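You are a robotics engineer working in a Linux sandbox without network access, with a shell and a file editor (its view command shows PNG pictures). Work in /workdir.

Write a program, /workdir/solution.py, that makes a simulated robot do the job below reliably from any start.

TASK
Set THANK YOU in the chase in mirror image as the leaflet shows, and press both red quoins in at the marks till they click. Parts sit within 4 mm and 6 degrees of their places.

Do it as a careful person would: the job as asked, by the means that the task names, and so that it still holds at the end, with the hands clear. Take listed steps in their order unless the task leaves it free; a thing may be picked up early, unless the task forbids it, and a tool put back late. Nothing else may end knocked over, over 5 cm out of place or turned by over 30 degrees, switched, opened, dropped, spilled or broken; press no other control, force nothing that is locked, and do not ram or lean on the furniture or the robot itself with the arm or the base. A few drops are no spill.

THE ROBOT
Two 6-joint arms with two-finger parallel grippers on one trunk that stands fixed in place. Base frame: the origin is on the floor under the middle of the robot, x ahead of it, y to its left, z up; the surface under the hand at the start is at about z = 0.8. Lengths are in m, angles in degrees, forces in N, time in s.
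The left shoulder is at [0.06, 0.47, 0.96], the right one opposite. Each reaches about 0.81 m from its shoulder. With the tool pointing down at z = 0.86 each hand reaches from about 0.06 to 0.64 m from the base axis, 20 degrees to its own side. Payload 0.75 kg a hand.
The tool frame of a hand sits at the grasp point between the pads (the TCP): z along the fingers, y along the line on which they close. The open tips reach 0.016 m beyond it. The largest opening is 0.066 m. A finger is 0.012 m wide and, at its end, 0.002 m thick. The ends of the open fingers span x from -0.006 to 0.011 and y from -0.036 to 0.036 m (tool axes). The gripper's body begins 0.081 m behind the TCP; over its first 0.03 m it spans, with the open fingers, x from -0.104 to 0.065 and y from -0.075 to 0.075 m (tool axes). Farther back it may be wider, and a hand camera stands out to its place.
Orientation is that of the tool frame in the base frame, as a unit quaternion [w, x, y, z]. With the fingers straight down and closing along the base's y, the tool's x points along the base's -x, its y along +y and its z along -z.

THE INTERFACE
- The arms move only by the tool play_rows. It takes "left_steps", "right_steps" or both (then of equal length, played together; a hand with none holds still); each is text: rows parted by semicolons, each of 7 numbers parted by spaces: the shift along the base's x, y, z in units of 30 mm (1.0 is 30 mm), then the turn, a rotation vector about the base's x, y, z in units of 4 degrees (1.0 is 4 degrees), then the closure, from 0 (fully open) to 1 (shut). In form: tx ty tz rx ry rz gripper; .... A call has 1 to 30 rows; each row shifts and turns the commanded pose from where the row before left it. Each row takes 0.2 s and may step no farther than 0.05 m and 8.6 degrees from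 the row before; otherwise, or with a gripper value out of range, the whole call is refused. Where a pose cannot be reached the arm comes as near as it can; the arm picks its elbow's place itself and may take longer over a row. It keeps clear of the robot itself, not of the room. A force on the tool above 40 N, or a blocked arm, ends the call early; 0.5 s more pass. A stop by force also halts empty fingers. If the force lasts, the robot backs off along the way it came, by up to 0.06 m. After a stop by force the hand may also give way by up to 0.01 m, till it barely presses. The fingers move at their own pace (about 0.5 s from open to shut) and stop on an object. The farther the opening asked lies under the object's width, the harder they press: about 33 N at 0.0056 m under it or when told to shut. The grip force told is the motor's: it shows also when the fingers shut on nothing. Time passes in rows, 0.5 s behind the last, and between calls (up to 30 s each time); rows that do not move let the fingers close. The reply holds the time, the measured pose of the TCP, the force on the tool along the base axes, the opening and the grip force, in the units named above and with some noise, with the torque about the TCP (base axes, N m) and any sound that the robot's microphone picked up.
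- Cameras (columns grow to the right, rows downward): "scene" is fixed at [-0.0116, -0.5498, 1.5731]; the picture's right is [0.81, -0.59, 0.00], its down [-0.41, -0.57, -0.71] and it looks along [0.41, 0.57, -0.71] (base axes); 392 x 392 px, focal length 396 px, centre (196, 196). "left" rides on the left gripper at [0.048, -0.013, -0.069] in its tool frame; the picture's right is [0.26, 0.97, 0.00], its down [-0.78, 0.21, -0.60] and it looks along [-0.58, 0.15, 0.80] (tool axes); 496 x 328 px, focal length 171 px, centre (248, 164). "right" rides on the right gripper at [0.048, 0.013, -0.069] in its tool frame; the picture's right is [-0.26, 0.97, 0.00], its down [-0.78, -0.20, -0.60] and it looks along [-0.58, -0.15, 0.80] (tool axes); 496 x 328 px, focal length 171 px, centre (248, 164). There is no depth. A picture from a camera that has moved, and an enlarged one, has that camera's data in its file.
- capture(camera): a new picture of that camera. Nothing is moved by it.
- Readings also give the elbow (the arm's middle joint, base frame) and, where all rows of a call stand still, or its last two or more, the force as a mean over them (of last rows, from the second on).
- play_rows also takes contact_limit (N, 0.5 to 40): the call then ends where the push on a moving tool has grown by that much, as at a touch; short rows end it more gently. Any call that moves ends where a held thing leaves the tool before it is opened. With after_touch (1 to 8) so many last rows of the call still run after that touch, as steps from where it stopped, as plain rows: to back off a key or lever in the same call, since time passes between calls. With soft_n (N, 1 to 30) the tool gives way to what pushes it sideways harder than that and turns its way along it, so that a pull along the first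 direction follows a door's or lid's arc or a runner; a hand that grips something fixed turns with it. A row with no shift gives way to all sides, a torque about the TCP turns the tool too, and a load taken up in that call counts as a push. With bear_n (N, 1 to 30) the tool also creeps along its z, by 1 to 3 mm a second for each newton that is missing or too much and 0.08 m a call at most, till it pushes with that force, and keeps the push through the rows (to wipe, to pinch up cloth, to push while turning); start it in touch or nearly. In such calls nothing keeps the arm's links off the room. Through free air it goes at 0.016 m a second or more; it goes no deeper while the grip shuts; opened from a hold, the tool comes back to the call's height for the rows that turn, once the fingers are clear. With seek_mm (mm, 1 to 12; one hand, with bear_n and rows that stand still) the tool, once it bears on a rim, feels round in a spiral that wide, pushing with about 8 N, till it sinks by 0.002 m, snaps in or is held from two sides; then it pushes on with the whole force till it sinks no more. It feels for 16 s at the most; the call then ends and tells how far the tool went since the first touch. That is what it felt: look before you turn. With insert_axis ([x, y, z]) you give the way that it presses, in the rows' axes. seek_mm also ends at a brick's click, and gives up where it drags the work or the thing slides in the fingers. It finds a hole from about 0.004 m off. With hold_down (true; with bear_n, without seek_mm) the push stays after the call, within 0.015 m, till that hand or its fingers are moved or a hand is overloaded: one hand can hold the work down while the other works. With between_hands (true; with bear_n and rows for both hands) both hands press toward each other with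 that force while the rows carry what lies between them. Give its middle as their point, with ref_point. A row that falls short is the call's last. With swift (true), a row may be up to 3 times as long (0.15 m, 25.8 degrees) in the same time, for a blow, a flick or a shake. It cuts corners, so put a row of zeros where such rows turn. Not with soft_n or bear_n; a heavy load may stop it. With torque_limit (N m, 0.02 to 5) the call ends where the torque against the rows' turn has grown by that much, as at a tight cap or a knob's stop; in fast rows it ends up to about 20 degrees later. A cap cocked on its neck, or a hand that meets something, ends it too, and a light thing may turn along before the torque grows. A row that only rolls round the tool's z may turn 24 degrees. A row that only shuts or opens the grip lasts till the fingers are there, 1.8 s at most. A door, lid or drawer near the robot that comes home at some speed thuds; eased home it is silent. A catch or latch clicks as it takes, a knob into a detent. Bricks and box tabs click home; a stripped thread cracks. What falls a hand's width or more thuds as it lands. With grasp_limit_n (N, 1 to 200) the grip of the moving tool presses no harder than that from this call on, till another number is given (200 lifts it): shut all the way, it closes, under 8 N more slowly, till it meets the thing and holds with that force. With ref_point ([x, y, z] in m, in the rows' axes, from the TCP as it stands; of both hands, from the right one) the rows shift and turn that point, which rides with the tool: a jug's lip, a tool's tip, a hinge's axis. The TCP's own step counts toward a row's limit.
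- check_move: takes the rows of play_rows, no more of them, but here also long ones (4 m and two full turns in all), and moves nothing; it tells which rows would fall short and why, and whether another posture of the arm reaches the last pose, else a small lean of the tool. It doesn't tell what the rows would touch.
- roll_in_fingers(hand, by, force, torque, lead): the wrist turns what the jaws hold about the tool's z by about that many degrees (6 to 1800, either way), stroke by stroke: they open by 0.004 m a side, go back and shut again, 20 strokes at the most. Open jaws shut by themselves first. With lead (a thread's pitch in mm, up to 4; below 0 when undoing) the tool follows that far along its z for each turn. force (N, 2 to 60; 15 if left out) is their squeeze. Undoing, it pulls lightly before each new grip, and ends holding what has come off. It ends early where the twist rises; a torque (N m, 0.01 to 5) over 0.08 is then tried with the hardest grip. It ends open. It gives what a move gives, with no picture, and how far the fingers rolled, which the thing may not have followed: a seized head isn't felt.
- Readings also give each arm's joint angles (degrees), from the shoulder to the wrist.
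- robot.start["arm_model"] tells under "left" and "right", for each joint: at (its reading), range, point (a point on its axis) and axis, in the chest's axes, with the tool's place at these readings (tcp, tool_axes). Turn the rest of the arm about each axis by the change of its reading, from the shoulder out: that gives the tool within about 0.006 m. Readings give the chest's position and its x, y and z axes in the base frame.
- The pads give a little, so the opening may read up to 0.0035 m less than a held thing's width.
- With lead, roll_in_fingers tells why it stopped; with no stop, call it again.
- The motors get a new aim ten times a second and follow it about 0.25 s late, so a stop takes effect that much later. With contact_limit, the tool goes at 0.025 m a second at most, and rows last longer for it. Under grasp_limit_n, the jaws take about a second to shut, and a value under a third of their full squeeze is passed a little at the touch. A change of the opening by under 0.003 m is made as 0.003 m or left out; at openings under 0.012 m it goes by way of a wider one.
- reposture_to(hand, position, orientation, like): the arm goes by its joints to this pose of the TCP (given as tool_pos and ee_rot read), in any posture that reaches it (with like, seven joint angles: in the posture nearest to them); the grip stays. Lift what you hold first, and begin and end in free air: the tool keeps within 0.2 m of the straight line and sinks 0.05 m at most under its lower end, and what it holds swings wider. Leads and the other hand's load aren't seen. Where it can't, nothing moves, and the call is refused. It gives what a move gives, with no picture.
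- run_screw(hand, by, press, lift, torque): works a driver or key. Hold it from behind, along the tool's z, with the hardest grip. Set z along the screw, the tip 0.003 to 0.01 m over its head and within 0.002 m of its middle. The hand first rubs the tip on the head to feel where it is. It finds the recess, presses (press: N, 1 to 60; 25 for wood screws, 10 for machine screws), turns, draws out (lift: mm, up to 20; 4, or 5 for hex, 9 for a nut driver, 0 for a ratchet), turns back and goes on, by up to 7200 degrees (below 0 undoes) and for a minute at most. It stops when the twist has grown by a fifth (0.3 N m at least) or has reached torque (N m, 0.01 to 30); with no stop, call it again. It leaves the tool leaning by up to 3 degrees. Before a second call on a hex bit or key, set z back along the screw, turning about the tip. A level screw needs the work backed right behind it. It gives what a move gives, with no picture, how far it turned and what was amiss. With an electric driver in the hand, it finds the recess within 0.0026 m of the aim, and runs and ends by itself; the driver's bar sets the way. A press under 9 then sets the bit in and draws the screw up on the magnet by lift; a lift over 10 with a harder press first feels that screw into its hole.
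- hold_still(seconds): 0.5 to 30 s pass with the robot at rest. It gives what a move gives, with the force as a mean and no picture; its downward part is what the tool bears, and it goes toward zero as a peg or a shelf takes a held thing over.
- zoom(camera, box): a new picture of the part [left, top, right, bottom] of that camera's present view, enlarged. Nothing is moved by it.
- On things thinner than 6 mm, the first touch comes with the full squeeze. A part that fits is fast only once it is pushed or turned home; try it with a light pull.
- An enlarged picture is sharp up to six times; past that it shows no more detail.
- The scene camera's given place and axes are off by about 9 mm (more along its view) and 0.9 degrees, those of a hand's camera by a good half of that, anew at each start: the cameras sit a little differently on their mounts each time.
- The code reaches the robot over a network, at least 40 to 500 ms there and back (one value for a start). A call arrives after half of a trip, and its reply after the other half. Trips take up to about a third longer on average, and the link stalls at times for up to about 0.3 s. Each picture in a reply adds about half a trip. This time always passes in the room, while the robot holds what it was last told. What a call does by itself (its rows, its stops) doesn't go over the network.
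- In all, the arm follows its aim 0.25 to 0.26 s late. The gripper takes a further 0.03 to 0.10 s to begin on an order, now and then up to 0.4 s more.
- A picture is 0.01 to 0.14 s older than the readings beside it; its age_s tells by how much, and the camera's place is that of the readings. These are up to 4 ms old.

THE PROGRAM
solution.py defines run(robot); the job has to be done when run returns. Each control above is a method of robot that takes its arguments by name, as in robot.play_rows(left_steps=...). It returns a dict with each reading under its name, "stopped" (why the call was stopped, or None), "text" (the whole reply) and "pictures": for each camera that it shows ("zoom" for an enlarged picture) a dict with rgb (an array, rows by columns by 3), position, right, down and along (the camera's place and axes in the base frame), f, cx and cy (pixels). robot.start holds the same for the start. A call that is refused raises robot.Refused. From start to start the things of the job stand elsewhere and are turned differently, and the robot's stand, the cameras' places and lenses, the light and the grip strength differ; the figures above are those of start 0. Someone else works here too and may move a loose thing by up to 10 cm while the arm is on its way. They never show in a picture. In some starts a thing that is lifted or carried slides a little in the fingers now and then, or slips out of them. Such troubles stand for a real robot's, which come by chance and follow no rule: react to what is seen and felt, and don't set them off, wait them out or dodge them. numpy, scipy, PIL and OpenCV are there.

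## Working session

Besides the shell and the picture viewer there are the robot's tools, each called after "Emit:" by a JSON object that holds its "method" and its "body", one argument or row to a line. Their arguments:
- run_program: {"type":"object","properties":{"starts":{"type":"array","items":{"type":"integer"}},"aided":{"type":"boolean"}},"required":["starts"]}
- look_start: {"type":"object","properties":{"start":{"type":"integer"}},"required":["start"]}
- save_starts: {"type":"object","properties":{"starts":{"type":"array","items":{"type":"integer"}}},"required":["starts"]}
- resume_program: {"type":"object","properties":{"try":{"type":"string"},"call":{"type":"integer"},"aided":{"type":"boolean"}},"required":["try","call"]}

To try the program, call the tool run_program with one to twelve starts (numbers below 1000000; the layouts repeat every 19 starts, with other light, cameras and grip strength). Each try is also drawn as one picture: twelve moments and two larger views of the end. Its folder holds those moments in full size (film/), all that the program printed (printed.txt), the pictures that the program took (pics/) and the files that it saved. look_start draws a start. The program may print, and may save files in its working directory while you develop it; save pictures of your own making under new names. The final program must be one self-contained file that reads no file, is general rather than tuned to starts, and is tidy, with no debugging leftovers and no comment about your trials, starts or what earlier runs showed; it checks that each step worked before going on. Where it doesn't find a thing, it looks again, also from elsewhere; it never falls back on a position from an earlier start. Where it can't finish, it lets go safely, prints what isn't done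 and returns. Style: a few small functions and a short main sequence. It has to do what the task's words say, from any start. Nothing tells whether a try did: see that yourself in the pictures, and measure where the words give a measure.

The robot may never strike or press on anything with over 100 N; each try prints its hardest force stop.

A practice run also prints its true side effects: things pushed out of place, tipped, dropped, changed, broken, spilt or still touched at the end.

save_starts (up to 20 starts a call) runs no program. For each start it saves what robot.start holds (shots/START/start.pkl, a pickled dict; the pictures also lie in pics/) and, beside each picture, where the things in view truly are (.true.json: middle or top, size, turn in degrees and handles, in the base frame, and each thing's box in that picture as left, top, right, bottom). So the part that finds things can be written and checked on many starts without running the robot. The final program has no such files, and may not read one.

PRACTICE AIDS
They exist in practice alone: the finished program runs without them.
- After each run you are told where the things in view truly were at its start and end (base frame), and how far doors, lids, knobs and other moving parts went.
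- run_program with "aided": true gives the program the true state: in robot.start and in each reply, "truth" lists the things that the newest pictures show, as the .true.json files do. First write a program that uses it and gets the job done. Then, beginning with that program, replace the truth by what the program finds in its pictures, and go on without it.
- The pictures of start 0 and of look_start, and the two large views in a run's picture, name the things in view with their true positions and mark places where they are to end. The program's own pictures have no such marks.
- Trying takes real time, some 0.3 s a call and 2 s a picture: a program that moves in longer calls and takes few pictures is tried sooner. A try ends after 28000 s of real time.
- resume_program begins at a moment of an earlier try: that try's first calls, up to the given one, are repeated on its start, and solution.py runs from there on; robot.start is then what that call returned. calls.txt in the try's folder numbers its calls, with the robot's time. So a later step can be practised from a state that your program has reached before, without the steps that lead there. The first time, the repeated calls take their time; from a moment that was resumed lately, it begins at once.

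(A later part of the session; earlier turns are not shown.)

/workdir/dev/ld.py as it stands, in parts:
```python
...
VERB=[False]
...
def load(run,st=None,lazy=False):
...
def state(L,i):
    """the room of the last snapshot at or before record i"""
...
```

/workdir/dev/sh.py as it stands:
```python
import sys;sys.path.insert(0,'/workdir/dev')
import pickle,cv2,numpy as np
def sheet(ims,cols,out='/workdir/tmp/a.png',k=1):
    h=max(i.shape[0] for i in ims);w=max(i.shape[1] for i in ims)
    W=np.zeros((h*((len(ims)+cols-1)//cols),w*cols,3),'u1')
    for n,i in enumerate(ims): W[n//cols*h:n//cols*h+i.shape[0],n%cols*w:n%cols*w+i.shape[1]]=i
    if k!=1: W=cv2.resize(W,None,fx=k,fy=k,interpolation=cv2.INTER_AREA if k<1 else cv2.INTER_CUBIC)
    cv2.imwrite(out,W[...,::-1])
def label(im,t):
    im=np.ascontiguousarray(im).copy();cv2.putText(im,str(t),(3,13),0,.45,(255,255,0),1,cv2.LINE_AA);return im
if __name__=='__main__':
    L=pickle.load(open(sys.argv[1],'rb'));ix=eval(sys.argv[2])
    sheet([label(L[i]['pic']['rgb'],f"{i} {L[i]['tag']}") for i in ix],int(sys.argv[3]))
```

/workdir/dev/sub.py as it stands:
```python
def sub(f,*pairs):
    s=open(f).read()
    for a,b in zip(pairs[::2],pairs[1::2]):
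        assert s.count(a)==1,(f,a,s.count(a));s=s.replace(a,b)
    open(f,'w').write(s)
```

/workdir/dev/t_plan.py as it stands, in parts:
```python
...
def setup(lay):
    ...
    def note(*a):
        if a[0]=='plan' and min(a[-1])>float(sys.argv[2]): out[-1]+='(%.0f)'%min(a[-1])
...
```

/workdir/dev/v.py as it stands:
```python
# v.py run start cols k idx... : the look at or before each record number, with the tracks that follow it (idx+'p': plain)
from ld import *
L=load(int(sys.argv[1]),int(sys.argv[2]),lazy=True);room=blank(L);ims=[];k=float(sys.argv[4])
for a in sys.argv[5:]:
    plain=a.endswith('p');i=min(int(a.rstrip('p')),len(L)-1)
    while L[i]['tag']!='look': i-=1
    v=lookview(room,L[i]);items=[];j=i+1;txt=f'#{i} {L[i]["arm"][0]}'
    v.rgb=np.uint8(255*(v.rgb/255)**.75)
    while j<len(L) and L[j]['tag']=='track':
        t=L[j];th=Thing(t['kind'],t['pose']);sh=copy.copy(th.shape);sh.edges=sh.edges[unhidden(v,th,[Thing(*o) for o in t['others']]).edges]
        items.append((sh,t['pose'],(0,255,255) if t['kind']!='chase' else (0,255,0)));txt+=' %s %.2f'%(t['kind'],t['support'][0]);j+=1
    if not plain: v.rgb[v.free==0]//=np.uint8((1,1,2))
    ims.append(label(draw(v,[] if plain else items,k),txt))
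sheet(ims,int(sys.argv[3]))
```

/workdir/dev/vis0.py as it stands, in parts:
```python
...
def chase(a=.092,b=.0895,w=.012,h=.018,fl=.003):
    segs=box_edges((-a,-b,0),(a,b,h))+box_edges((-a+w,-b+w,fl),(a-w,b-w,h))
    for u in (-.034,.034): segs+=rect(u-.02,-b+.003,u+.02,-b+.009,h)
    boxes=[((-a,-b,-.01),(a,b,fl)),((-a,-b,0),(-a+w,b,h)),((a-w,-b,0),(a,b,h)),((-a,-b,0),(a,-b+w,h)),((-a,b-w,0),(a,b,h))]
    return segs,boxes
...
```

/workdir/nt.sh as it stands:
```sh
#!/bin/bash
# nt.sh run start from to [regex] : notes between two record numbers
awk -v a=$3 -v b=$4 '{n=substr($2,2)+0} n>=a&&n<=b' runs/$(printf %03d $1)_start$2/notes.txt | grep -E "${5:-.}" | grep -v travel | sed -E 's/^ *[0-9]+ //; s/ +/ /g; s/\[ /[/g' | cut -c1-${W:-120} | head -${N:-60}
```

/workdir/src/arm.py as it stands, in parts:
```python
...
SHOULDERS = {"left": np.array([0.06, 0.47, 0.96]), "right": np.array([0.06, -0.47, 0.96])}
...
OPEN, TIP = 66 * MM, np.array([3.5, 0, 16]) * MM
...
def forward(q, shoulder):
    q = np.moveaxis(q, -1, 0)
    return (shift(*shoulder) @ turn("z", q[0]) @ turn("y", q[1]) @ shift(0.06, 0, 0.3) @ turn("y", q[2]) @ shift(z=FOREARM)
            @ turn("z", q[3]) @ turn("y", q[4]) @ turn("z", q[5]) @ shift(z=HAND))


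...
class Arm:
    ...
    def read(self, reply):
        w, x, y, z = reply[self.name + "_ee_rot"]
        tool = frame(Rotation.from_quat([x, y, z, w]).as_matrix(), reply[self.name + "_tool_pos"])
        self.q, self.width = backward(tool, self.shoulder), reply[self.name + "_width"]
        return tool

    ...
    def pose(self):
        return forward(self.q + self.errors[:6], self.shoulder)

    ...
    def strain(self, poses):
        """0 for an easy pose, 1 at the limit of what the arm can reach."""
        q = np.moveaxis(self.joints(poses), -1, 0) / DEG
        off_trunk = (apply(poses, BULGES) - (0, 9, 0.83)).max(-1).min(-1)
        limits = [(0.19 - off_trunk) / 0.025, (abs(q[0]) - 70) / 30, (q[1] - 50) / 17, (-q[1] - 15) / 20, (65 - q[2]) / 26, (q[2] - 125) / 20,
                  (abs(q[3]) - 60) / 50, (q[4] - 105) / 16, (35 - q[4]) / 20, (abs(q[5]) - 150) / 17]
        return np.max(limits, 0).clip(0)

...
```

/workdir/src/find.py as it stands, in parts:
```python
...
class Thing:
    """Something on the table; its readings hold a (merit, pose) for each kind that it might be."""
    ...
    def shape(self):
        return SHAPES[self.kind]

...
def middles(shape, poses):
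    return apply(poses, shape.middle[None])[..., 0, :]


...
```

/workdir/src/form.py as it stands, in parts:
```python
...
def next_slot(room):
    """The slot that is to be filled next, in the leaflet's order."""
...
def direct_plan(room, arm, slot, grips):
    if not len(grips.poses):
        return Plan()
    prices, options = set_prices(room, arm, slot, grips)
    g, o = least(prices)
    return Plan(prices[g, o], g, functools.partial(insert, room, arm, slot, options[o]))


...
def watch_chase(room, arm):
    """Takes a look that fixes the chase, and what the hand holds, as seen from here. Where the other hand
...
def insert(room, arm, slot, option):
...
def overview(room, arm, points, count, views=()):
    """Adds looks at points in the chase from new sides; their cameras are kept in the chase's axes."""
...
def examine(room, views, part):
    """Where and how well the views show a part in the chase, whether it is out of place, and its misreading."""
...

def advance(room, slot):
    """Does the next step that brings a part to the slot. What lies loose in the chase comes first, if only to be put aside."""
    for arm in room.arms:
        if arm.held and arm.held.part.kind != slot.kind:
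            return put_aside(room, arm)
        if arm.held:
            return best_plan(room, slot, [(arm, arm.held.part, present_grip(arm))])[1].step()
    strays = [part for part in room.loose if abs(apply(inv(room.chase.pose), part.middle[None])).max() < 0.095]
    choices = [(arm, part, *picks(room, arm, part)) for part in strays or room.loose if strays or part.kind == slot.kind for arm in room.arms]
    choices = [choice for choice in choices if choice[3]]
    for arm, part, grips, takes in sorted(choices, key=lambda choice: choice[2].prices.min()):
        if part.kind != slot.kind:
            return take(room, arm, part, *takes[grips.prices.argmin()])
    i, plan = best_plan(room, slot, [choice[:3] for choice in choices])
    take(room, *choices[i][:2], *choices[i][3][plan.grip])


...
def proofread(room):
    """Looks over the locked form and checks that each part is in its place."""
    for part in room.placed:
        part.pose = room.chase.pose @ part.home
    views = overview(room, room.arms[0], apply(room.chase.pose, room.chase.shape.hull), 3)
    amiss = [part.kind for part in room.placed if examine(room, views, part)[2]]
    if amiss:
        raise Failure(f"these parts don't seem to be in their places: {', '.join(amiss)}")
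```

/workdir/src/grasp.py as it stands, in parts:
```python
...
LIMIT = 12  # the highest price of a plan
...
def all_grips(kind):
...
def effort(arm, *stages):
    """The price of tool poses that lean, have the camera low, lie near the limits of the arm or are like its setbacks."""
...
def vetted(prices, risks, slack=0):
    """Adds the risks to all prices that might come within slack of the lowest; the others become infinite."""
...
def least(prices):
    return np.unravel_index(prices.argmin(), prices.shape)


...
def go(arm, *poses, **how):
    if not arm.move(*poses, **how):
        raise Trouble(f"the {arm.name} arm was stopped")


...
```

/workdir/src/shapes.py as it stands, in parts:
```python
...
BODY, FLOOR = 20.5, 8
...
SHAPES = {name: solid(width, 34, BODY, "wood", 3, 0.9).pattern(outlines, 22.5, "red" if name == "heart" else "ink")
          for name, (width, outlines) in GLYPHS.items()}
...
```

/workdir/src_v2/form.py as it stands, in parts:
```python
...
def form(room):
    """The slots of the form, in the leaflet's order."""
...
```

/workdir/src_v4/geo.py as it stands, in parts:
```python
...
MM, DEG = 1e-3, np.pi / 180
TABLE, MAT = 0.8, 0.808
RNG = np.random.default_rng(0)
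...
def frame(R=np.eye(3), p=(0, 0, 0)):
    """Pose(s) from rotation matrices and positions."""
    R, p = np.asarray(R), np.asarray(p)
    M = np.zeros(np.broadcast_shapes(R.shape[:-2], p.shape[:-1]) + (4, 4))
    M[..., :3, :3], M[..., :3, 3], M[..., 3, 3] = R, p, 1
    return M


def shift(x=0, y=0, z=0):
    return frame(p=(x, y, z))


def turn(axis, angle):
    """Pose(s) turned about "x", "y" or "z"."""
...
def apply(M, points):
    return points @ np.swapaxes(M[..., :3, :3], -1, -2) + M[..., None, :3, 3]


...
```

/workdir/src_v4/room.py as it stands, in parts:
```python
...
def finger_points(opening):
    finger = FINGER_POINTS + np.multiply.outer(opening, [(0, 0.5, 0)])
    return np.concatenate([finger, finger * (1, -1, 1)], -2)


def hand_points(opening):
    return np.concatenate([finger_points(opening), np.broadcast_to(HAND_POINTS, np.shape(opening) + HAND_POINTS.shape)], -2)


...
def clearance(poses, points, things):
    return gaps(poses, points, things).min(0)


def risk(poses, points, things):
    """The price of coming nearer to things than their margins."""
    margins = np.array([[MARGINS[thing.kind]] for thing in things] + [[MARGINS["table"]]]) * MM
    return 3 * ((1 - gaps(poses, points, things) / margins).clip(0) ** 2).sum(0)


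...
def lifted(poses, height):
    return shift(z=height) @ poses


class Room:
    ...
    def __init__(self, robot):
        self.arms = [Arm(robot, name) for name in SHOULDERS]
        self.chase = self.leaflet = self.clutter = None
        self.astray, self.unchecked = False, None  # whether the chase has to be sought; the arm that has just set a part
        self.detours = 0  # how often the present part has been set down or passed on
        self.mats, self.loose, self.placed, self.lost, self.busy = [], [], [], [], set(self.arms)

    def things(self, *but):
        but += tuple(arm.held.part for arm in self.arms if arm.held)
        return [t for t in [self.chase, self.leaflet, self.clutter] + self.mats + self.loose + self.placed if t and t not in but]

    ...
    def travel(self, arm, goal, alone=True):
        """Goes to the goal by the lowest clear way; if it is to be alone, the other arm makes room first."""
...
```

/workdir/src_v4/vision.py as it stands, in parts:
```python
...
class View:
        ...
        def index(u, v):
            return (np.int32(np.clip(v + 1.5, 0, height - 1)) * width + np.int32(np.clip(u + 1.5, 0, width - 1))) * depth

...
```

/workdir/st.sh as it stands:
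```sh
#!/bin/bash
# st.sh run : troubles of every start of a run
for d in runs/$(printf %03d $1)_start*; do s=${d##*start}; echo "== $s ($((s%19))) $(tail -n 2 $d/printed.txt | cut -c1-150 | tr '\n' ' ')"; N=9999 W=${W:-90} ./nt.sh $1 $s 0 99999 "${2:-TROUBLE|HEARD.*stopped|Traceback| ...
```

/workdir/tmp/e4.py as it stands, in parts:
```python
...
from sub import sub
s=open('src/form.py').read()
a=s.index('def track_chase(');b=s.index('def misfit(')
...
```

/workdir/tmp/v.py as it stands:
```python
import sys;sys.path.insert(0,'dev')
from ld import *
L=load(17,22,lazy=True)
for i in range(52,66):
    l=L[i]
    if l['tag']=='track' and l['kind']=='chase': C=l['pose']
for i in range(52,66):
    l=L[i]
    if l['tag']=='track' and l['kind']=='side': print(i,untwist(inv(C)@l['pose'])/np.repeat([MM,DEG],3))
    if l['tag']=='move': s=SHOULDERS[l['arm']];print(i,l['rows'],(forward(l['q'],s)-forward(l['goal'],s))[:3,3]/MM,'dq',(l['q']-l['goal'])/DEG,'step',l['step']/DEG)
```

```bash
cd /workdir; cat > tmp/e5.py <<'EOF'
import sys; sys.path.insert(0,'dev')
from sub import sub
sub('src/form.py',
'''    amiss = [part.kind for part in room.placed if examine(room, views, part)[2]]
''','''    doubted = [part for part in room.placed if examine(room, views, part)[2]]
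    amiss = [part.kind for part in doubted if examine(room, overview(room, room.arms[0], apply(part.pose, part.shape.hull), 2), part)[2]]
''',
'''def advance(room, slot):
''','''def draw_near(room):
    """Hooks a shut hand into the chase and pulls it a little toward the robot."""
    way = max(room.chase.pose @ turn("z", np.arange(4) * np.pi / 2), key=lambda way: -way[0, 0])
    count, points = 20000, hand_points(0)
    depths, leans = RNG.uniform(-0.07, 0.075, count), RNG.uniform(0, 40 * DEG, count)
    spots = way @ frame(p=np.outer(depths, (1, 0, 0)) + (0, 0, (FLOOR + 4) * MM)) @ turn("z", RNG.uniform(-1.2, 1.2, count))
    hooks = spots @ turn("y", np.pi + leans) @ turn("z", RNG.uniform(0, 2 * np.pi, count)) @ frame(p=-TIP)
    prices = np.array([effort(arm, hooks, lifted(hooks, 0.04)) for arm in room.arms]) - 20 * depths + 2 * leans
    prices = vetted(prices, lambda a, i: 9 * risk(hooks[i], points, room.things()))
    if prices.min() < LIMIT:
        a, i = least(prices)
        arm, pulls = room.arms[a], frame(p=np.arange(80)[:, None] * MM * way[:3, 0]) @ hooks[i]
        pulled = frame(p=0.038 * way[:3, 0]) @ pulls[np.argmax(clearance(pulls, points, room.things()) < 0)]
        arm.opening = 0
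        room.travel(arm, lifted(hooks[i], 0.04))
        watch_chase(room, arm)
        room.astray = True
        go(arm, hooks[i], pulled, lifted(frame(p=-0.005 * way[:3, 0]) @ pulled, 0.04), pace=0.007, touch=True)
    room.drawn = True


def out_of_reach(room, slot):
    arms = room.arms if SHAPES[slot.kind].stick else room.arms[:1]
    return min(direct_plan(room, arm, slot, all_grips(slot.kind)).price for arm in arms) > 6.5


def advance(room, slot):
''',
'''    strays = [part for part in room.loose if abs''','''    if not room.drawn and not room.detours and not any(arm.setbacks for arm in room.arms) and out_of_reach(room, slot):
        return draw_near(room)
    strays = [part for part in room.loose if abs''')
sub('src/room.py','''        self.detours = 0  # how often the present part has been set down or passed on
''','''        self.detours, self.drawn = 0, False  # how often the present part has been set down or passed on; whether the chase was drawn near
''')
EOF
python3 tmp/e5.py; grep -n "setbacks" src/*.py | cut -c1-150
```

```text
src/arm.py:53:        self.snapped, self.setbacks = False, []  # whether a snap was heard; poses at which things went wrong
src/form.py:70:def tuck(slot, way, gap, roll, flip, setbacks=0):
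src/form.py:74:    start, push = -6.5 - min(setbacks, 3), 3 + 0.75 * min(setbacks, 3)
src/form.py:102:    prices = grips.prices[:, None] + effort(arm, *stages) + extras + 10 * levers.clip(0) + 0.4 * len(arm.setbacks) * RNG.random(len(op
src/form.py:253:    part, planned, path = arm.held.part, arm.held.grip, tuck(slot, *option, len(arm.setbacks))
src/form.py:364:    if not room.drawn and not room.detours and not any(arm.setbacks for arm in room.arms) and out_of_reach(room, slot):
src/form.py:379:        arm.setbacks.append(arm.pose)
src/form.py:397:        arm.setbacks = []
src/grasp.py:34:    """The price of tool poses that lean, have the camera low, lie near the limits of the arm or are like its setbacks."""
src/grasp.py:39:    for pose in arm.setbacks:
src/grasp.py:115:        total += 2 * sum(np.exp(-(((poses - pose) / (0.5, 0.5, 0.5, 0.1)) ** 2).sum((1, 2))) for hand, poses in [(arm, mine), (taker,
```

```bash
cd /workdir; cat > tmp/e6.py <<'EOF'
import sys; sys.path.insert(0,'dev')
from sub import sub
s=open('src/form.py').read()
a=s.index('def draw_near(');b=s.index('def out_of_reach(')
s=s[:a]+'''def draw_near(room):
    """Hooks a shut hand into the chase and pulls it a little toward the robot."""
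    room.drawn, count, points = True, 8000, hand_points(0)
    way = min((room.chase.pose @ turn("z", np.arange(4) * np.pi / 2))[:, :3, 0], key=lambda way: way[0])
    depths, (bearings, leans, rolls) = RNG.uniform(-0.07, 0.075, count), RNG.random((3, count)) * [[2 * np.pi], [40 * DEG], [2 * np.pi]]
    hooks = frame(p=room.chase.pose[:3, 3] + np.outer(depths, way)) @ turn("z", bearings) @ turn("y", np.pi + leans) @ turn("z", rolls) @ frame(p=-TIP)
    hooks[:, 2, 3] += TABLE + (FLOOR + 3) * MM - apply(hooks, finger_points(0))[..., 2].min(1)
    prices = np.array([effort(arm, hooks, lifted(hooks, 0.04)) for arm in room.arms]) + 20 * (0.075 - depths) + 6 * abs(hooks[:, :3, 2] @ way)
    prices = vetted(prices, lambda a, i: 9 * risk(hooks[i], points, room.things()))
    if prices.min() < LIMIT:
        a, i = least(prices)
        arm, pulls = room.arms[a], frame(p=np.outer(range(200), way * MM)) @ hooks[i]
        touch = np.argmax(clearance(pulls, points, room.things()) < 0)
        arm.opening = 0
        room.travel(arm, lifted(hooks[i], 0.04))
        watch_chase(room, arm)
        room.astray = True
        go(arm, hooks[i], pulls[touch + 38], pulls[touch + 32], lifted(pulls[touch + 32], 0.04), pace=0.007, touch=True)
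        note("drawn", arm.name, depths[i], leans[i] / DEG, touch)  #DEV


'''+s[b:]
open('src/form.py','w').write(s)
sub('src/form.py',"not room.drawn and not room.detours and not any(arm.setbacks for arm in room.arms) and out_of_reach","not room.drawn and out_of_reach")
EOF
python3 tmp/e6.py; cat > tmp/t2.py <<'EOF'
import sys;sys.path.insert(0,'/workdir/dev')
from t_plan import *
import ld
for lay,dx,dy,n in [(4,30,-30,0),(4,30,-30,2),(17,45,0,9),(6,45,0,15),(12,60,0,17)]:
    room=setup(lay);room.chase.pose=shift(dx*MM,dy*MM)@room.chase.pose;room.loose=[]
    while len(room.placed)<n:
        slot=next_slot(room);part=Thing(slot.kind,room.chase.pose@slot.pose);part.home=slot.pose;part.gap=0;room.placed.append(part)
    room.travel=lambda*a,**k:0;ld.watch_chase=lambda*a:0;ld.go=lambda arm,*P,**k:print(lay,arm.name,[p[:3,3].round(3)*1000 for p in P[:2]],P[0][:3,2],P[0][:3,1],arm.strain(np.array(P)));VERB[0]=True
    t=time.time();draw_near(room);print(time.time()-t,room.chase.pose[:2,3])
EOF
python3 tmp/t2.py; ./mk.sh src/main.py
```

```text
4 right [array([520.00, -24.00, 825.00]), array([468.00, -24.00, 825.00])] [ 0.06  0.57 -0.82] [ 0.92  0.29  0.27] [ 0.28  0.00  0.00  0.00]
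drawn right 0.06 35.02 14
0.0890967845916748 [ 0.58 -0.01]
4 right [array([535.00, -24.00, 825.00]), array([488.00, -24.00, 825.00])] [-0.00  0.58 -0.82] [ 0.86  0.42  0.29] [ 0.74  0.00  0.08  0.14]
drawn right 0.05 35.41 9
0.0546112060546875 [ 0.58 -0.01]
17 left [array([ 542.00,   35.00,  826.00]), array([ 498.00,   35.00,  826.00])] [ 0.00 -0.56 -0.83] [-0.78 -0.52  0.35] [ 0.81  0.07  0.16  0.26]
drawn left 0.06 33.75 6
0.054060935974121094 [ 0.61  0.02]
6 left [array([ 558.00,  174.00,  827.00]), array([ 512.00,  175.00,  827.00])] [ 0.04 -0.08 -1.00] [ 0.06 -0.99  0.08] [ 0.51  0.00  0.00  0.00]
drawn left -0.04 5.15 8
0.4389371871948242 [ 0.52  0.17]
12 left [array([ 538.00,   23.00,  826.00]), array([ 495.00,   25.00,  826.00])] [ 0.26 -0.37 -0.89] [-0.96 -0.21 -0.19] [ 0.52  0.00  0.00  0.07]
drawn left 0.06 26.71 6
0.05681943893432617 [ 0.61  0.01]
```

Emit:
{"method": "run_program", "body": {
  "starts": [213,226,228,229,235,240]
}}

```text
start 213: the program ran to its end; ended at 1545 s after 642 calls; force stops 0; side effects: none; picture: runs/034_start213/film.png
truly, at the start (base frame, m): printing chase middle [0.543, 0.021, 0.809], turned -179.0 degrees; letter t block middle [0.597, 0.395, 0.82], turned -151.0 degrees; letter h block middle [0.631, 0.299, 0.82], turned 60.0 degrees; letter a block middle [0.526, 0.268, 0.82], turned -163.0 degrees; letter k block middle [0.677, 0.21, 0.82], turned 97.0 degrees; heart block middle [0.481, 0.359, 0.82], turned -131.0 degrees; letter y block middle [0.696, 0.155, 0.816], turned 80.0 degrees; letter o block middle [0.471, 0.212, 0.818], turned -72.0 degrees; letter u block middle [0.453, 0.275, 0.813], turned 8.0 degrees; heart block middle [0.566, 0.478, 0.817], turned 9.0 degrees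; long side stick middle [0.58, -0.13, 0.817], turned 0.0 degrees; long side stick middle [0.608, -0.329, 0.817], turned 179.0 degrees; diamond border middle [0.459, -0.219, 0.806], turned 86.0 degrees; diamond border middle [0.58, -0.41, 0.82], turned 0.0 degrees; pale spacer stick middle [0.58, -0.17, 0.817], turned 0.0 degrees; pale spacer stick middle [0.58, -0.29, 0.817], turned 0.0 degrees
truly, at the end (base frame, m): printing chase middle [0.546, 0.013, 0.809], turned -177.0 degrees; letter t block middle [0.495, -0.028, 0.82], turned -177.0 degrees; letter h block middle [0.52, -0.026, 0.82], turned 3.0 degrees; letter a block middle [0.547, -0.025, 0.82], turned -177.0 degrees; letter n block middle [0.575, -0.024, 0.82], turned -177.0 degrees; letter k block middle [0.601, -0.022, 0.82], turned -177.0 degrees; heart block middle [0.599, 0.022, 0.82], turned -177.0 degrees; letter y block middle [0.52, 0.018, 0.82], turned -177.0 degrees; letter o block middle [0.547, 0.019, 0.82], turned -177.0 degrees; letter u block middle [0.573, 0.02, 0.82], turned -177.0 degrees; heart block middle [0.493, 0.016, 0.82], turned -177.0 degrees; long side stick middle [0.619, 0.016, 0.817], turned 93.0 degrees; long side stick middle [0.472, 0.009, 0.817], turned -87.0 degrees; diamond border middle [0.545, 0.052, 0.82], turned -177.0 degrees; diamond border middle [0.55, -0.058, 0.82], turned 3.0 degrees; pale spacer stick middle [0.545, 0.041, 0.817], turned -177.0 degrees
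20 2177

start 226: the program ran to its end; ended at 1708 s after 740 calls; force stops 0; side effects: none; picture: runs/034_start226/film.png
truly, at the start (base frame, m): printing chase middle [0.564, 0.025, 0.809], turned -90.0 degrees; letter t block middle [0.512, 0.374, 0.82], turned 101.0 degrees; letter h block middle [0.461, 0.451, 0.816], turned 3.0 degrees; letter a block middle [0.669, 0.355, 0.82], turned 147.0 degrees; letter n block middle [0.523, 0.454, 0.82], turned -132.0 degrees; letter k block middle [0.694, 0.47, 0.812], turned -169.0 degrees; heart block middle [0.473, 0.308, 0.82], turned -105.0 degrees; letter y block middle [0.622, 0.278, 0.82], turned -33.0 degrees; letter o block middle [0.563, 0.164, 0.82], turned 90.0 degrees; letter u block middle [0.58, 0.369, 0.82], turned -145.0 degrees; heart block middle [0.468, 0.216, 0.82], turned -67.0 degrees; long side stick middle [0.588, -0.147, 0.817], turned -2.0 degrees; long side stick middle [0.581, -0.347, 0.817], turned -2.0 degrees; diamond border middle [0.449, -0.274, 0.806], turned 96.0 degrees; diamond border middle [0.539, -0.44, 0.82], turned 174.0 degrees; pale spacer stick middle [0.586, -0.187, 0.817], turned -2.0 degrees
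truly, at the end (base frame, m): printing chase middle [0.669, 0.035, 0.809], turned -98.0 degrees; letter t block middle [0.699, -0.023, 0.82], turned -98.0 degrees; letter h block middle [0.702, 0.002, 0.82], turned 82.0 degrees; letter a block middle [0.706, 0.029, 0.82], turned -98.0 degrees; letter n block middle [0.71, 0.056, 0.82], turned 82.0 degrees; letter k block middle [0.713, 0.082, 0.82], turned -98.0 degrees; heart block middle [0.655, -0.017, 0.82], turned -98.0 degrees; letter y block middle [0.659, 0.01, 0.82], turned -98.0 degrees; letter o block middle [0.663, 0.036, 0.82], turned 82.0 degrees; letter u block middle [0.666, 0.063, 0.82], turned -98.0 degrees; heart block middle [0.67, 0.088, 0.82], turned -98.0 degrees; long side stick middle [0.678, 0.107, 0.817], turned 172.0 degrees; long side stick middle [0.658, -0.038, 0.817], turned -8.0 degrees; diamond border middle [0.498, 0.369, 0.82], turned 96.0 degrees; diamond border middle [0.739, 0.025, 0.82], turned -98.0 degrees; pale spacer stick middle [0.684, 0.033, 0.817], turned 82.0 degrees
Not done: no border part got to its place. 16 of the 20 parts are set; the two quoins come last.
16 2714

start 228: the program ran to its end; ended at 1196 s after 485 calls; force stops 0; side effects: none; picture: runs/034_start228/film.png
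truly, at the start (base frame, m): printing chase middle [0.43, 0.12, 0.809], turned -90.0 degrees; letter t block middle [0.522, 0.422, 0.82], turned 91.0 degrees; letter h block middle [0.519, 0.536, 0.82], turned 59.0 degrees; letter a block middle [0.313, 0.475, 0.816], turned 52.0 degrees; letter n block middle [0.373, 0.239, 0.816], turned 85.0 degrees; letter k block middle [0.316, 0.579, 0.816], turned 28.0 degrees; heart block middle [0.541, 0.363, 0.817], turned 140.0 degrees; letter y block middle [0.342, 0.295, 0.82], turned -149.0 degrees; letter o block middle [0.458, 0.265, 0.82], turned -172.0 degrees; letter u block middle [0.382, 0.421, 0.82], turned 28.0 degrees; heart block middle [0.312, 0.384, 0.815], turned 171.0 degrees; long side stick middle [0.358, -0.02, 0.809], turned -164.0 degrees; long side stick middle [0.435, -0.253, 0.817], turned 5.0 degrees; diamond border middle [0.298, -0.233, 0.806], turned -94.0 degrees; diamond border middle [0.471, -0.327, 0.82], turned -172.0 degrees; pale spacer stick middle [0.422, -0.093, 0.817], turned 5.0 degrees
truly, at the end (base frame, m): printing chase middle [0.432, 0.119, 0.809], turned -89.0 degrees; letter t block middle [0.47, 0.067, 0.82], turned -89.0 degrees; letter h block middle [0.47, 0.092, 0.82], turned -89.0 degrees; letter a block middle [0.47, 0.119, 0.82], turned -89.0 degrees; letter n block middle [0.47, 0.147, 0.82], turned 91.0 degrees; letter k block middle [0.469, 0.173, 0.82], turned -89.0 degrees; heart block middle [0.425, 0.172, 0.82], turned -89.0 degrees; letter y block middle [0.426, 0.093, 0.82], turned -89.0 degrees; letter o block middle [0.426, 0.12, 0.82], turned 91.0 degrees; letter u block middle [0.426, 0.146, 0.82], turned -89.0 degrees; heart block middle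 [0.426, 0.066, 0.82], turned -89.0 degrees; long side stick middle [0.431, 0.192, 0.817], turned -179.0 degrees; long side stick middle [0.433, 0.045, 0.817], turned -179.0 degrees; diamond border middle [0.392, 0.119, 0.82], turned -89.0 degrees; diamond border middle [0.503, 0.121, 0.82], turned -89.0 degrees; pale spacer stick middle [0.492, 0.121, 0.817], turned 91.0 degrees
20 1753

start 229: the program ran to its end; ended at 1336 s after 540 calls; force stops 0; side effects: none; picture: runs/034_start229/film.png
truly, at the start (base frame, m): printing chase middle [0.507, 0.004, 0.809], turned -87.0 degrees; letter t block middle [0.587, 0.295, 0.82], turned -91.0 degrees; letter a block middle [0.421, 0.171, 0.818], turned 104.0 degrees; letter n block middle [0.537, 0.203, 0.82], turned 160.0 degrees; letter k block middle [0.431, 0.312, 0.82], turned -104.0 degrees; heart block middle [0.487, 0.199, 0.82], turned -84.0 degrees; letter y block middle [0.646, 0.182, 0.816], turned -163.0 degrees; letter o block middle [0.555, 0.141, 0.817], turned 19.0 degrees; letter u block middle [0.539, 0.368, 0.82], turned 26.0 degrees; heart block middle [0.422, 0.243, 0.818], turned 64.0 degrees; long side stick middle [0.53, -0.13, 0.817], turned 0.0 degrees; long side stick middle [0.53, -0.33, 0.817], turned 0.0 degrees; diamond border middle [0.53, -0.21, 0.82], turned 0.0 degrees; diamond border middle [0.463, -0.426, 0.82], turned 27.0 degrees; pale spacer stick middle [0.472, -0.182, 0.817], turned 179.0 degrees; pale spacer stick middle [0.53, -0.29, 0.817], turned 0.0 degrees
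truly, at the end (base frame, m): printing chase middle [0.511, 0.006, 0.809], turned -86.0 degrees; letter t block middle [0.553, -0.045, 0.82], turned -86.0 degrees; letter h block middle [0.551, -0.019, 0.82], turned -86.0 degrees; letter a block middle [0.549, 0.008, 0.82], turned -86.0 degrees; letter n block middle [0.547, 0.035, 0.82], turned 94.0 degrees; letter k block middle [0.545, 0.062, 0.82], turned -86.0 degrees; heart block middle [0.509, -0.048, 0.82], turned -86.0 degrees; letter y block middle [0.507, -0.021, 0.82], turned -86.0 degrees; letter o block middle [0.505, 0.006, 0.82], turned -86.0 degrees; letter u block middle [0.503, 0.032, 0.82], turned -86.0 degrees; heart block middle [0.501, 0.058, 0.82], turned -86.0 degrees; long side stick middle [0.506, 0.079, 0.817], turned 4.0 degrees; long side stick middle [0.517, -0.068, 0.817], turned -176.0 degrees; diamond border middle [0.471, 0.003, 0.82], turned -86.0 degrees; diamond border middle [0.582, 0.011, 0.82], turned -86.0 degrees; pale spacer stick middle [0.571, 0.01, 0.817], turned -86.0 degrees
20 1851

start 235: the program ran to its end; ended at 1513 s after 668 calls; force stops 6, the hardest at 40 N; side effects: none; picture: runs/034_start235/film.png
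truly, at the start (base frame, m): printing chase middle [0.534, 0.01, 0.809], turned -89.0 degrees; letter t block middle [0.509, 0.244, 0.82], turned 8.0 degrees; letter h block middle [0.445, 0.4, 0.82], turned -27.0 degrees; letter a block middle [0.623, 0.335, 0.82], turned -118.0 degrees; letter n block middle [0.43, 0.263, 0.82], turned -74.0 degrees; letter k block middle [0.527, 0.429, 0.82], turned -90.0 degrees; heart block middle [0.45, 0.145, 0.817], turned -156.0 degrees; letter y block middle [0.645, 0.19, 0.815], turned -7.0 degrees; letter o block middle [0.53, 0.179, 0.82], turned -156.0 degrees; letter u block middle [0.529, 0.32, 0.82], turned -45.0 degrees; heart block middle [0.529, 0.473, 0.82], turned -1.0 degrees; long side stick middle [0.522, -0.127, 0.817], turned 2.0 degrees; diamond border middle [0.524, -0.207, 0.82], turned 2.0 degrees; diamond border middle [0.529, -0.407, 0.82], turned 2.0 degrees; pale spacer stick middle [0.641, -0.227, 0.809], turned -92.0 degrees; pale spacer stick middle [0.401, -0.283, 0.805], turned -100.0 degrees
truly, at the end (base frame, m): printing chase middle [0.537, 0.011, 0.809], turned -89.0 degrees; letter t block middle [0.576, -0.042, 0.82], turned -89.0 degrees; letter h block middle [0.575, -0.016, 0.82], turned 91.0 degrees; letter a block middle [0.575, 0.011, 0.82], turned -89.0 degrees; letter n block middle [0.574, 0.038, 0.82], turned 91.0 degrees; letter k block middle [0.573, 0.065, 0.82], turned -89.0 degrees; heart block middle [0.532, -0.043, 0.82], turned -89.0 degrees; letter y block middle [0.531, -0.016, 0.82], turned -89.0 degrees; letter o block middle [0.531, 0.011, 0.82], turned 91.0 degrees; letter u block middle [0.53, 0.038, 0.82], turned -89.0 degrees; heart block middle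 [0.529, 0.064, 0.82], turned -89.0 degrees; long side stick middle [0.535, 0.085, 0.817], turned 1.0 degrees; long side stick middle [0.539, -0.062, 0.817], turned -179.0 degrees; diamond border middle [0.608, 0.013, 0.82], turned 91.0 degrees; diamond border middle [0.497, 0.009, 0.82], turned -89.0 degrees; pale spacer stick middle [0.509, 0.01, 0.817], turned -89.0 degrees
20 2320

start 240: the program ran to its end; ended at 1563 s after 581 calls; force stops 0; side effects: none; picture: runs/034_start240/film.png
truly, at the start (base frame, m): printing chase middle [0.546, 0.015, 0.809], turned -92.0 degrees; letter t block middle [0.453, 0.22, 0.82], turned 130.0 degrees; letter h block middle [0.443, 0.385, 0.82], turned 111.0 degrees; letter a block middle [0.535, 0.149, 0.82], turned 69.0 degrees; letter n block middle [0.508, 0.305, 0.82], turned -109.0 degrees; letter k block middle [0.622, 0.316, 0.82], turned -112.0 degrees; heart block middle [0.564, 0.307, 0.82], turned 33.0 degrees; letter y block middle [0.647, 0.466, 0.816], turned -73.0 degrees; letter o block middle [0.511, 0.459, 0.82], turned -94.0 degrees; letter u block middle [0.447, 0.332, 0.82], turned 129.0 degrees; heart block middle [0.587, 0.146, 0.82], turned 11.0 degrees; long side stick middle [0.539, -0.162, 0.817], turned 1.0 degrees; long side stick middle [0.443, -0.36, 0.817], turned 97.0 degrees; diamond border middle [0.539, -0.242, 0.82], turned 1.0 degrees; diamond border middle [0.541, -0.442, 0.82], turned 1.0 degrees; pale spacer stick middle [0.539, -0.202, 0.817], turned 1.0 degrees
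truly, at the end (base frame, m): printing chase middle [0.547, 0.016, 0.809], turned -92.0 degrees; letter t block middle [0.583, -0.038, 0.82], turned -92.0 degrees; letter h block middle [0.584, -0.013, 0.82], turned -92.0 degrees; letter a block middle [0.585, 0.014, 0.82], turned -92.0 degrees; letter n block middle [0.585, 0.042, 0.82], turned 88.0 degrees; letter k block middle [0.586, 0.068, 0.82], turned -92.0 degrees; heart block middle [0.539, -0.037, 0.82], turned -92.0 degrees; letter y block middle [0.54, -0.01, 0.82], turned -92.0 degrees; letter o block middle [0.541, 0.018, 0.82], turned -92.0 degrees; letter u block middle [0.541, 0.044, 0.82], turned -92.0 degrees; heart block middle [0.542, 0.07, 0.82], turned -92.0 degrees; long side stick middle [0.545, -0.057, 0.817], turned -2.0 degrees; long side stick middle [0.549, 0.09, 0.817], turned -2.0 degrees; diamond border middle [0.618, 0.014, 0.82], turned 88.0 degrees; diamond border middle [0.498, 0.017, 0.82], turned -91.0 degrees; pale spacer stick middle [0.607, 0.014, 0.817], turned 88.0 degrees
Not done: a blue part is lost. 17 of the 20 parts are set; the two quoins come last.
17 2062
```

```bash
cd /workdir; C=420 ./st.sh 34; N=60 W=130 ./nt.sh 34 226 540 1000 'HEARD|TROUBLE|flat|plan|inserted|slid|drawn|=====|JUMP'
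```

```text
== 213 (4) 20 2177 

border 2: #183  border did not go in; #200  border did not go in;
spacer 9: #446  spacer did not go in;
== 226 (17) Not done: no border part got to its place. 16 of the 20 parts are set; the two quoins come last. 16 2714 

border 16: #677  border does not stand as it should; #714  border did not go in; #731  border did not go in; #748  border did not go in; #765  border did not go in; #782  border did not go in; #820  border can't be pushed home; #858  border can't be pushed home; #896  border can't be pushed home; #952  border can't be pushed home; #990  border can't be pushed home; #1040  border can't be pushed home; #1078  border ca
== 228 (0) 20 1753 

== 229 (1) 20 1851 

border 16: #612 (right hand): the held thing left the tool; the commanded pos; #613  right arm was stopped on its way;
== 235 (7) 20 2320 

heart 10: #441 (left hand): LIMIT at 40 N ; #442  left arm was stopped on its way; #442 (left hand): LIMIT at 40 N (; #443  left arm was stopped on its way; #444  left arm was stopped on its way; #444 (left hand): LIMIT at 40 N (; #445  left arm was stopped on its way; #445 (left hand): LIMIT at 40 N (; #446  left arm was stopped on its way; #446 (left hand): LIMIT at 40 N (; #447  left arm was stopped on its way; #4
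quoin 19: #906 (left hand): LIMIT at 40 N (; #965  quoin does not snap; #970 (left hand): the held thing left the tool; the commanded pose; #971  left arm was stopped;
== 240 (12) Not done: a blue part is lost. 17 of the 20 parts are set; the two quoins come last. 17 2062 

border 16: #628  border did not go in;
blue 17: #668  blue is not where it was; #713  fingers missed the blue part;
#543 ===== heart 14
#543 plan heart left insert (2.950)
#552 plan heart left insert (3.627)
#562 inserted heart (0.000 0.030 20) rise -0.253 -0.074 [0.4 1.8 2.4 -0.1 0. -0.5]
#568 ===== spacer 15
#568 plan spacer right insert (1.675)
#578 plan spacer right insert (0.980)
#593 inserted spacer (0 0.034 15) rise -1.511 0.764 [0.5 -2.8 2. 0. 1.1 -0.4]
#600 slid 0.308 2.621 1.718
#613 ===== border 16
#613 plan border right hand_over (3.175)
#621 track border [1.3 -1. 2.3 0.5 1.1 -0.5] 0.539 gain [19. -8. -7. -4. -4.] JUMP1
#622 plan border right hand_over (3.145)
#633 plan border left insert (0.178)
#649 inserted border (3.142 0.013 15) rise 1.119 1.230 [1.2 -1.1 4. -0.4 0.1 -0.2]
#656 slid -1.969 -1.026 0.000
#667 track border [0.9 1.2 3.1 1.7 0.3 1. ] 0.354 gain [21. -28. -26. -5. -24. -11. -59. -27. 1. -54. -19.] JUMP1
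#668 placed border [0.9 1.2 3.1 1.7 0.3 1. ] 0.354 JUMPED
#676 track border [1.1 0.9 2.7 -0.6 0. 0.7] 0.348 gain [15. -5. -83. -27. -84. -44. -158. -90. -36. -155. -72.] JUMP1
#677 placed border [1.1 0.9 2.7 -0.6 0. 0.7] 0.348 JUMPED
#677 TROUBLE the border part does not stand as it should
#677 plan border left hand_over (13.796 inf)
#686 plan border left hand_over (3.382)
#697 plan border right insert (0.751)
#713 inserted border (3.142 0.013 15) rise 9.743 11.166 [-0.7 8.1 11.8 0.9 -0.2 1.3]
#714 TROUBLE the border part did not go in
#714 plan border right insert (1.283)
#730 inserted border (3.142 0.013 15) rise 9.731 10.915 [-0.7 8.7 11.5 0.6 -0.2 1. ]
#731 TROUBLE the border part did not go in
#731 plan border right insert (1.862)
#747 inserted border (3.142 0.013 15) rise 8.438 9.916 [-0.8 9.2 10.2 1. -0.4 0.4]
#748 TROUBLE the border part did not go in
#748 plan border right insert (2.445)
#764 inserted border (3.142 0.017 15) rise 6.777 8.250 [-0.9 7.2 9. 1. -0.6 -0.3]
#765 TROUBLE the border part did not go in
#765 plan border right insert (2.878)
#781 inserted border (3.142 0.013 15) rise 8.706 11.064 [0.3 8.8 11. 1.1 -0.8 0.2]
#782 TROUBLE the border part did not go in
#782 plan border right insert (2.837)
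#798 inserted border (0 0.013 15) rise 0.546 0.918 [0.8 1.1 3.6 0.1 -0.2 -0.1]
#805 slid 5.710 6.394 2.689
#812 slid 5.582 6.541 2.689
#819 slid 5.051 7.504 2.689
#820 TROUBLE the border part can't be pushed home
#820 plan border right insert (3.500)
#836 inserted border (0 0.017 15) rise 0.628 3.458 [0.5 2. 4.7 -0.4 -1.1 0.3]
#843 slid 5.458 7.335 2.183
#850 slid 4.717 7.407 2.183
#857 slid 5.636 7.182 2.183
#858 TROUBLE the border part can't be pushed home
#858 plan border right insert (3.334)
#874 inserted border (3.142 0.013 15) rise -0.965 1.592 [2.1 0.9 3.2 -0.6 -1. 0.2]
#881 slid 5.873 6.525 2.322
#888 slid 5.646 7.693 2.322
#895 slid 5.340 6.875 2.322
#896 TROUBLE the border part can't be pushed home
#896 plan border right set_down (7.134)
#906 plan border right insert (3.910)
#915 plan border right insert (3.696)
#930 inserted border (3.142 0.017 15) rise -0.168 0.204 [-0.2 4.2 2. 0.9 0.1 0.6]
```

```bash
cd /workdir; N=60 W=130 ./nt.sh 34 226 600 700 'glyph|placed|clasp|face '; python3 dev/v.py 34 226 3 0.8 651p 653p 661 665 670 674 709p 711p 816p
```

```text
#612 placed spacer [0.2 -1.5 0.3 -0.3 0.1 -0.7] 0.620 
#617 glyph border 29.746 [-1. -0. -1.] -128.746 
#618 clasp border 23.700 [0.5 0.2 0.4 -0.3 0.1 0.1]
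#632 clasp border 13.000 [-0.8 -2.2 -1.5 0.1 -0. 0.8]
#635 face right 300 True
#668 placed border [0.9 1.2 3.1 1.7 0.3 1. ] 0.354 JUMPED
#668 glyph border 55.323 [97. 0. 97.] -154.323 MISREAD
#677 placed border [1.1 0.9 2.7 -0.6 0. 0.7] 0.348 JUMPED
#677 glyph border 111.034 [255. 0. 255.] -210.034 MISREAD
#681 glyph border 86.840 [-59. -0. -58.] -185.840 
#682 clasp border 13.800 [5.3 -4.5 -6. 11. 0.4 1. ]
#696 clasp border 13.000 [1.6 -0.3 0.5 -0.2 0.2 0.2]
#699 face left 300 True
```

View /workdir/tmp/a.png

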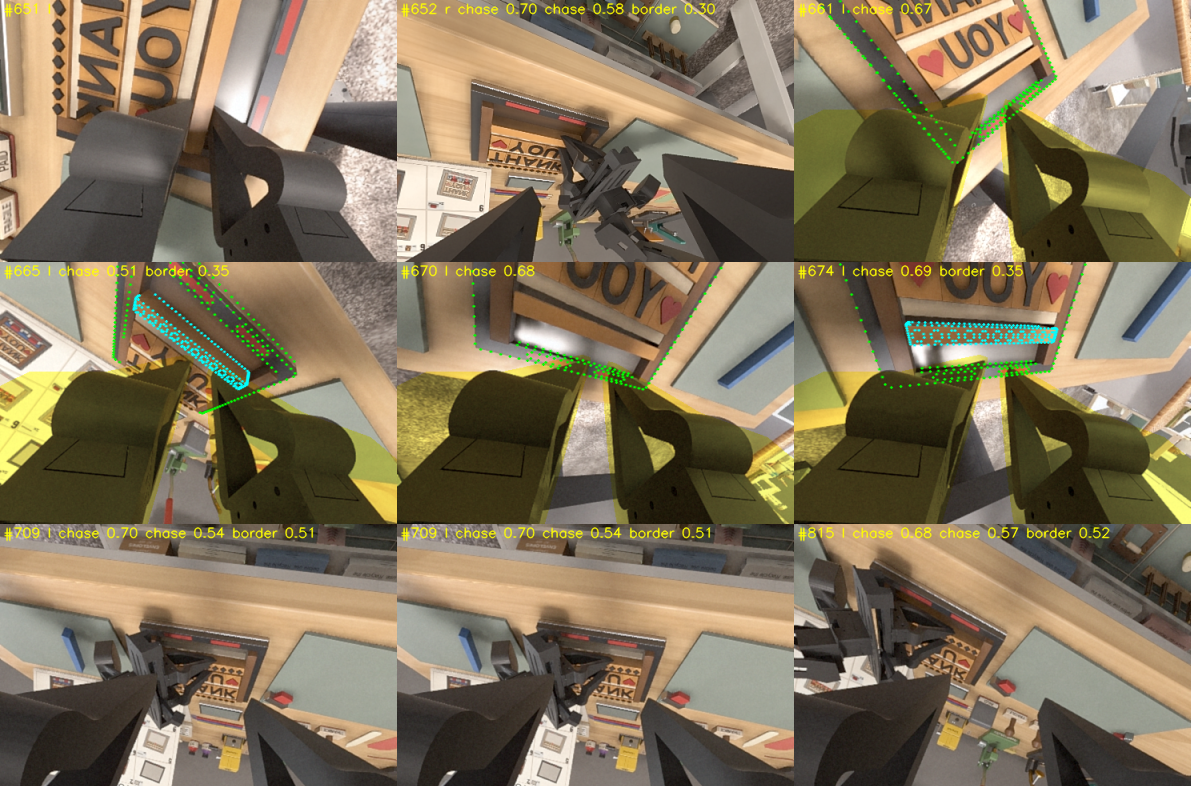

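```bash
cd /workdir; N=60 W=140 ./nt.sh 34 240 660 800 'HEARD|TROUBLE|gather|plan|track blue|clasp|====='; echo; N=30 W=150 ./nt.sh 34 235 425 470 'HEARD|TROUBLE|gather|plan|track|clasp|====='; grep -E "#4(3[0-9]|4[0-9]) travel" runs/034_start235/notes.txt | head -5; python3 - <<'EOF'
import sys;sys.path.insert(0,'/workdir/dev')
from ld import *
L=load(34,235,True)
for i in range(428,452):
    l=L[i]
    if l['tag']=='move': print(i,l['arm'],l['touch'],l['rows'],'goal',np.degrees(l['goal']).round(0),'q',np.degrees(l['q']).round(0),forward(l['q'],SHOULDERS[l['arm']])[:3,3].round(3)*1000)
EOF
```

```text
#664 ===== blue 17
#664 plan blue right insert (0.384)
#667 track blue [53.1 -16.6 1.3 0.6 0.1 9.7] 0.007 gain [22. 29.] JUMP2
#668 TROUBLE the blue part is not where it was
#678 gather missing (blue) unsure ()
#684 gather missing (blue) unsure ()
#690 gather missing (blue) unsure ()
#696 gather missing (blue) unsure ()
#707 gather missing () unsure ()
#707 gather missing () unsure ()
#707 gather missing () unsure ()
#707 gather missing () unsure ()
#707 plan blue left insert (1.592 2.456)
#710 track blue [1.7 0.2 -0.1 -0.1 0.5 0.2] 0.561 gain [6.] 
#712 clasp blue 1.500 [1.3 -2.2 -3.4 0.3 0.2 0.1]
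#713 TROUBLE the fingers missed the blue part
#723 gather missing (blue) unsure ()
#729 gather missing (blue) unsure ()
#735 gather missing (blue) unsure ()
#741 gather missing (blue) unsure ()
#751 gather missing (blue) unsure ()
#757 gather missing (blue) unsure ()
#763 gather missing (blue) unsure ()
#769 gather missing (blue) unsure ()
#779 gather missing (blue) unsure ()
#785 gather missing (blue) unsure ()
#791 gather missing (blue) unsure ()
#797 gather missing (blue) unsure ()

#425 track chase [-0. 0.1 -0.1 0.2 -0.1 0. ] 0.645 gain [1.] 
#426 track chase [0.3 1.1 -0.4 0. -0.1 -0.2] 0.659 gain [-1.] 
#427 track spacer [2.4 0.1 1.1 -0.4 0.2 -0. ] 0.383 gain [2. -22. -9. -9. -32.] 
#434 track chase [1. -0. 0.2 0.1 -0.1 -0.1] 0.626 gain [-2.] 
#438 track chase [-1.6 0.5 -0.4 0.1 -0.2 0.1] 0.658 gain [2.] 
#439 track spacer [-0.8 -4.1 0.2 1.1 0.1 -0.5] 0.674 gain [5. -60. -74. -23. -59. -33. -64. -85. -64. -76. -76.] 
#441 ===== heart 10
#441 plan heart left insert (3.548 2.486 7.861)
#441 HEARD (stopped in row 17 (left hand): the force on the tool passed its limit at 40 N (the readings are from after the stop); the commanded pose i
#442 TROUBLE the left arm was stopped on its way
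#442 plan heart left insert (3.661 2.943 7.861)
#442 HEARD (stopped in row 3 (left hand): the force on the tool passed its limit at 40 N (the readings are from after the stop); the commanded pose is
#443 TROUBLE the left arm was stopped on its way
#443 plan heart left insert (4.000 3.381 7.861)
#444 TROUBLE the left arm was stopped on its way
#444 plan heart left insert (4.283 3.104 7.861)
#444 HEARD (stopped in row 5 (left hand): the force on the tool passed its limit at 40 N (the readings are from after the stop); the commanded pose is
#445 TROUBLE the left arm was stopped on its way
#445 plan heart left insert (3.807 3.332 7.861)
#445 HEARD (stopped in row 4 (left hand): the force on the tool passed its limit at 40 N (the readings are from after the stop); the commanded pose is
#446 TROUBLE the left arm was stopped on its way
#446 plan heart left insert (3.712 3.506 7.861)
#446 HEARD (stopped in row 4 (left hand): the force on the tool passed its limit at 40 N (the readings are from after the stop); the commanded pose is
#447 TROUBLE the left arm was stopped on its way
#447 plan heart left set_down (4.000 4.626 7.861)
#450 track heart [-0.5 0.3 -0.4 -0.1 0. 0.6] 0.543 gain [-0.] 
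#452 clasp heart 1.500 [-0.3 2.5 -19. 1.6 -0.2 0.1]
#453 TROUBLE the fingers missed the heart part
#463 gather missing () unsure ()
#463 gather missing () unsure ()
  921 #430 travel right [0. 0. 0. 0. 0.]
  926 #431 travel left [0. 0. 0. 0. 0.]
  930 #435 travel left [0.6383 0.     0.     0.     0.    ]
  937 #441 travel left [11.286  0.     0.     0.     0.   ]
  942 #442 travel left [0. 0. 0. 0. 0.]
428 left True 13 goal [ -37.00   52.00   55.00  -16.00   52.00 -118.00] q [ -38.00   51.00   56.00  -16.00   52.00 -118.00] [ 532.00   47.00  830.00]
429 left False 8 goal [ -38.00   49.00   53.00  -15.00   57.00 -120.00] q [ -38.00   49.00   53.00  -15.00   56.00 -121.00] [ 535.00   50.00  870.00]
430 right False 19 goal [ 12.00 -27.00 123.00   1.00  83.00  11.00] q [ 12.00 -27.00 123.00   0.00  83.00  12.00] [ 273.00 -422.00 1020.00]
431 left False 10 goal [ -33.00   44.00   67.00  -41.00   47.00 -161.00] q [ -33.00   44.00   67.00  -41.00   46.00 -161.00] [ 527.00   49.00  874.00]
435 left False 25 goal [-50.00  52.00  44.00  18.00  62.00 -69.00] q [-50.00  52.00  45.00  18.00  62.00 -69.00] [ 520.00   13.00  889.00]
441 left False 14 goal [-35.00  70.00  11.00 -12.00 118.00 -68.00] q [-35.00  62.00  19.00 -12.00 114.00 -67.00] [ 478.00  133.00  902.00]
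442 left False 2 goal [-35.00  70.00  11.00 -12.00 118.00 -68.00] q [-35.00  62.00  21.00 -12.00 113.00 -67.00] [ 476.00  134.00  895.00]
443 left False 2 goal [-38.00  59.00  32.00  -5.00 105.00 -66.00] q [-38.00  57.00  31.00  -5.00 105.00 -66.00] [ 475.00  128.00  891.00]
444 left False 3 goal [-35.00  70.00  11.00 -12.00 118.00 -68.00] q [-35.00  63.00  20.00 -12.00 115.00 -68.00] [ 476.00  136.00  896.00]
445 left False 2 goal [-35.00  70.00  11.00 -12.00 118.00 -68.00] q [-35.00  62.00  20.00 -12.00 114.00 -67.00] [ 477.00  136.00  899.00]
446 left False 2 goal [-35.00  70.00  11.00 -12.00 118.00 -68.00] q [-35.00  62.00  20.00 -12.00 115.00 -67.00] [ 474.00  136.00  898.00]
447 left False 18 goal [-0.00 26.00 89.00  1.00 62.00 92.00] q [-0.00 27.00 84.00  0.00 68.00 93.00] [ 535.00  468.00  891.00]
451 left False 11 goal [-0.00 30.00 91.00  1.00 55.00 92.00] q [-0.00 30.00 88.00  1.00 60.00 92.00] [ 532.00  470.00  850.00]
```

```bash
cd /workdir; python3 dev/v.py 34 240 3 0.8 666 709 670p 674p 716p 750p; grep -m1 "#441 HEARD" runs/034_start235/notes.txt | cut -c1-420; python3 - <<'EOF'
import sys;sys.path.insert(0,'/workdir/dev')
from ld import *
L=load(34,240,True)
for i in (666,667,709,710):
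    l=L[i]
    if l['tag']=='track': print(i,middles(SHAPES['blue'],l['before']).round(3)*1000,middles(SHAPES['blue'],l['pose']).round(3)*1000,l['pose'][:3,0])
r=state(L,700);print(r.chase.pose[:3,3],r.leaflet.pose[:3,3],[m.pose[:3,3] for m in r.mats])
EOF
```

```text
  942 #441 HEARD (stopped in row 17 (left hand): the force on the tool passed its limit at 40 N (the readings are from after the stop); the commanded pose is now the measured one)
667 [ 538.00 -287.00  817.00] [ 591.00 -304.00  818.00] [ 0.99  0.16 -0.00]
710 [ 514.00   15.00  834.00] [ 515.00   13.00  833.00] [-0.04 -1.00 -0.03]
[ 0.55  0.01  0.80] [ 0.66 -0.25  0.81] [array([ 0.54, -0.31,  0.80]), array([ 0.54,  0.30,  0.80])]
```

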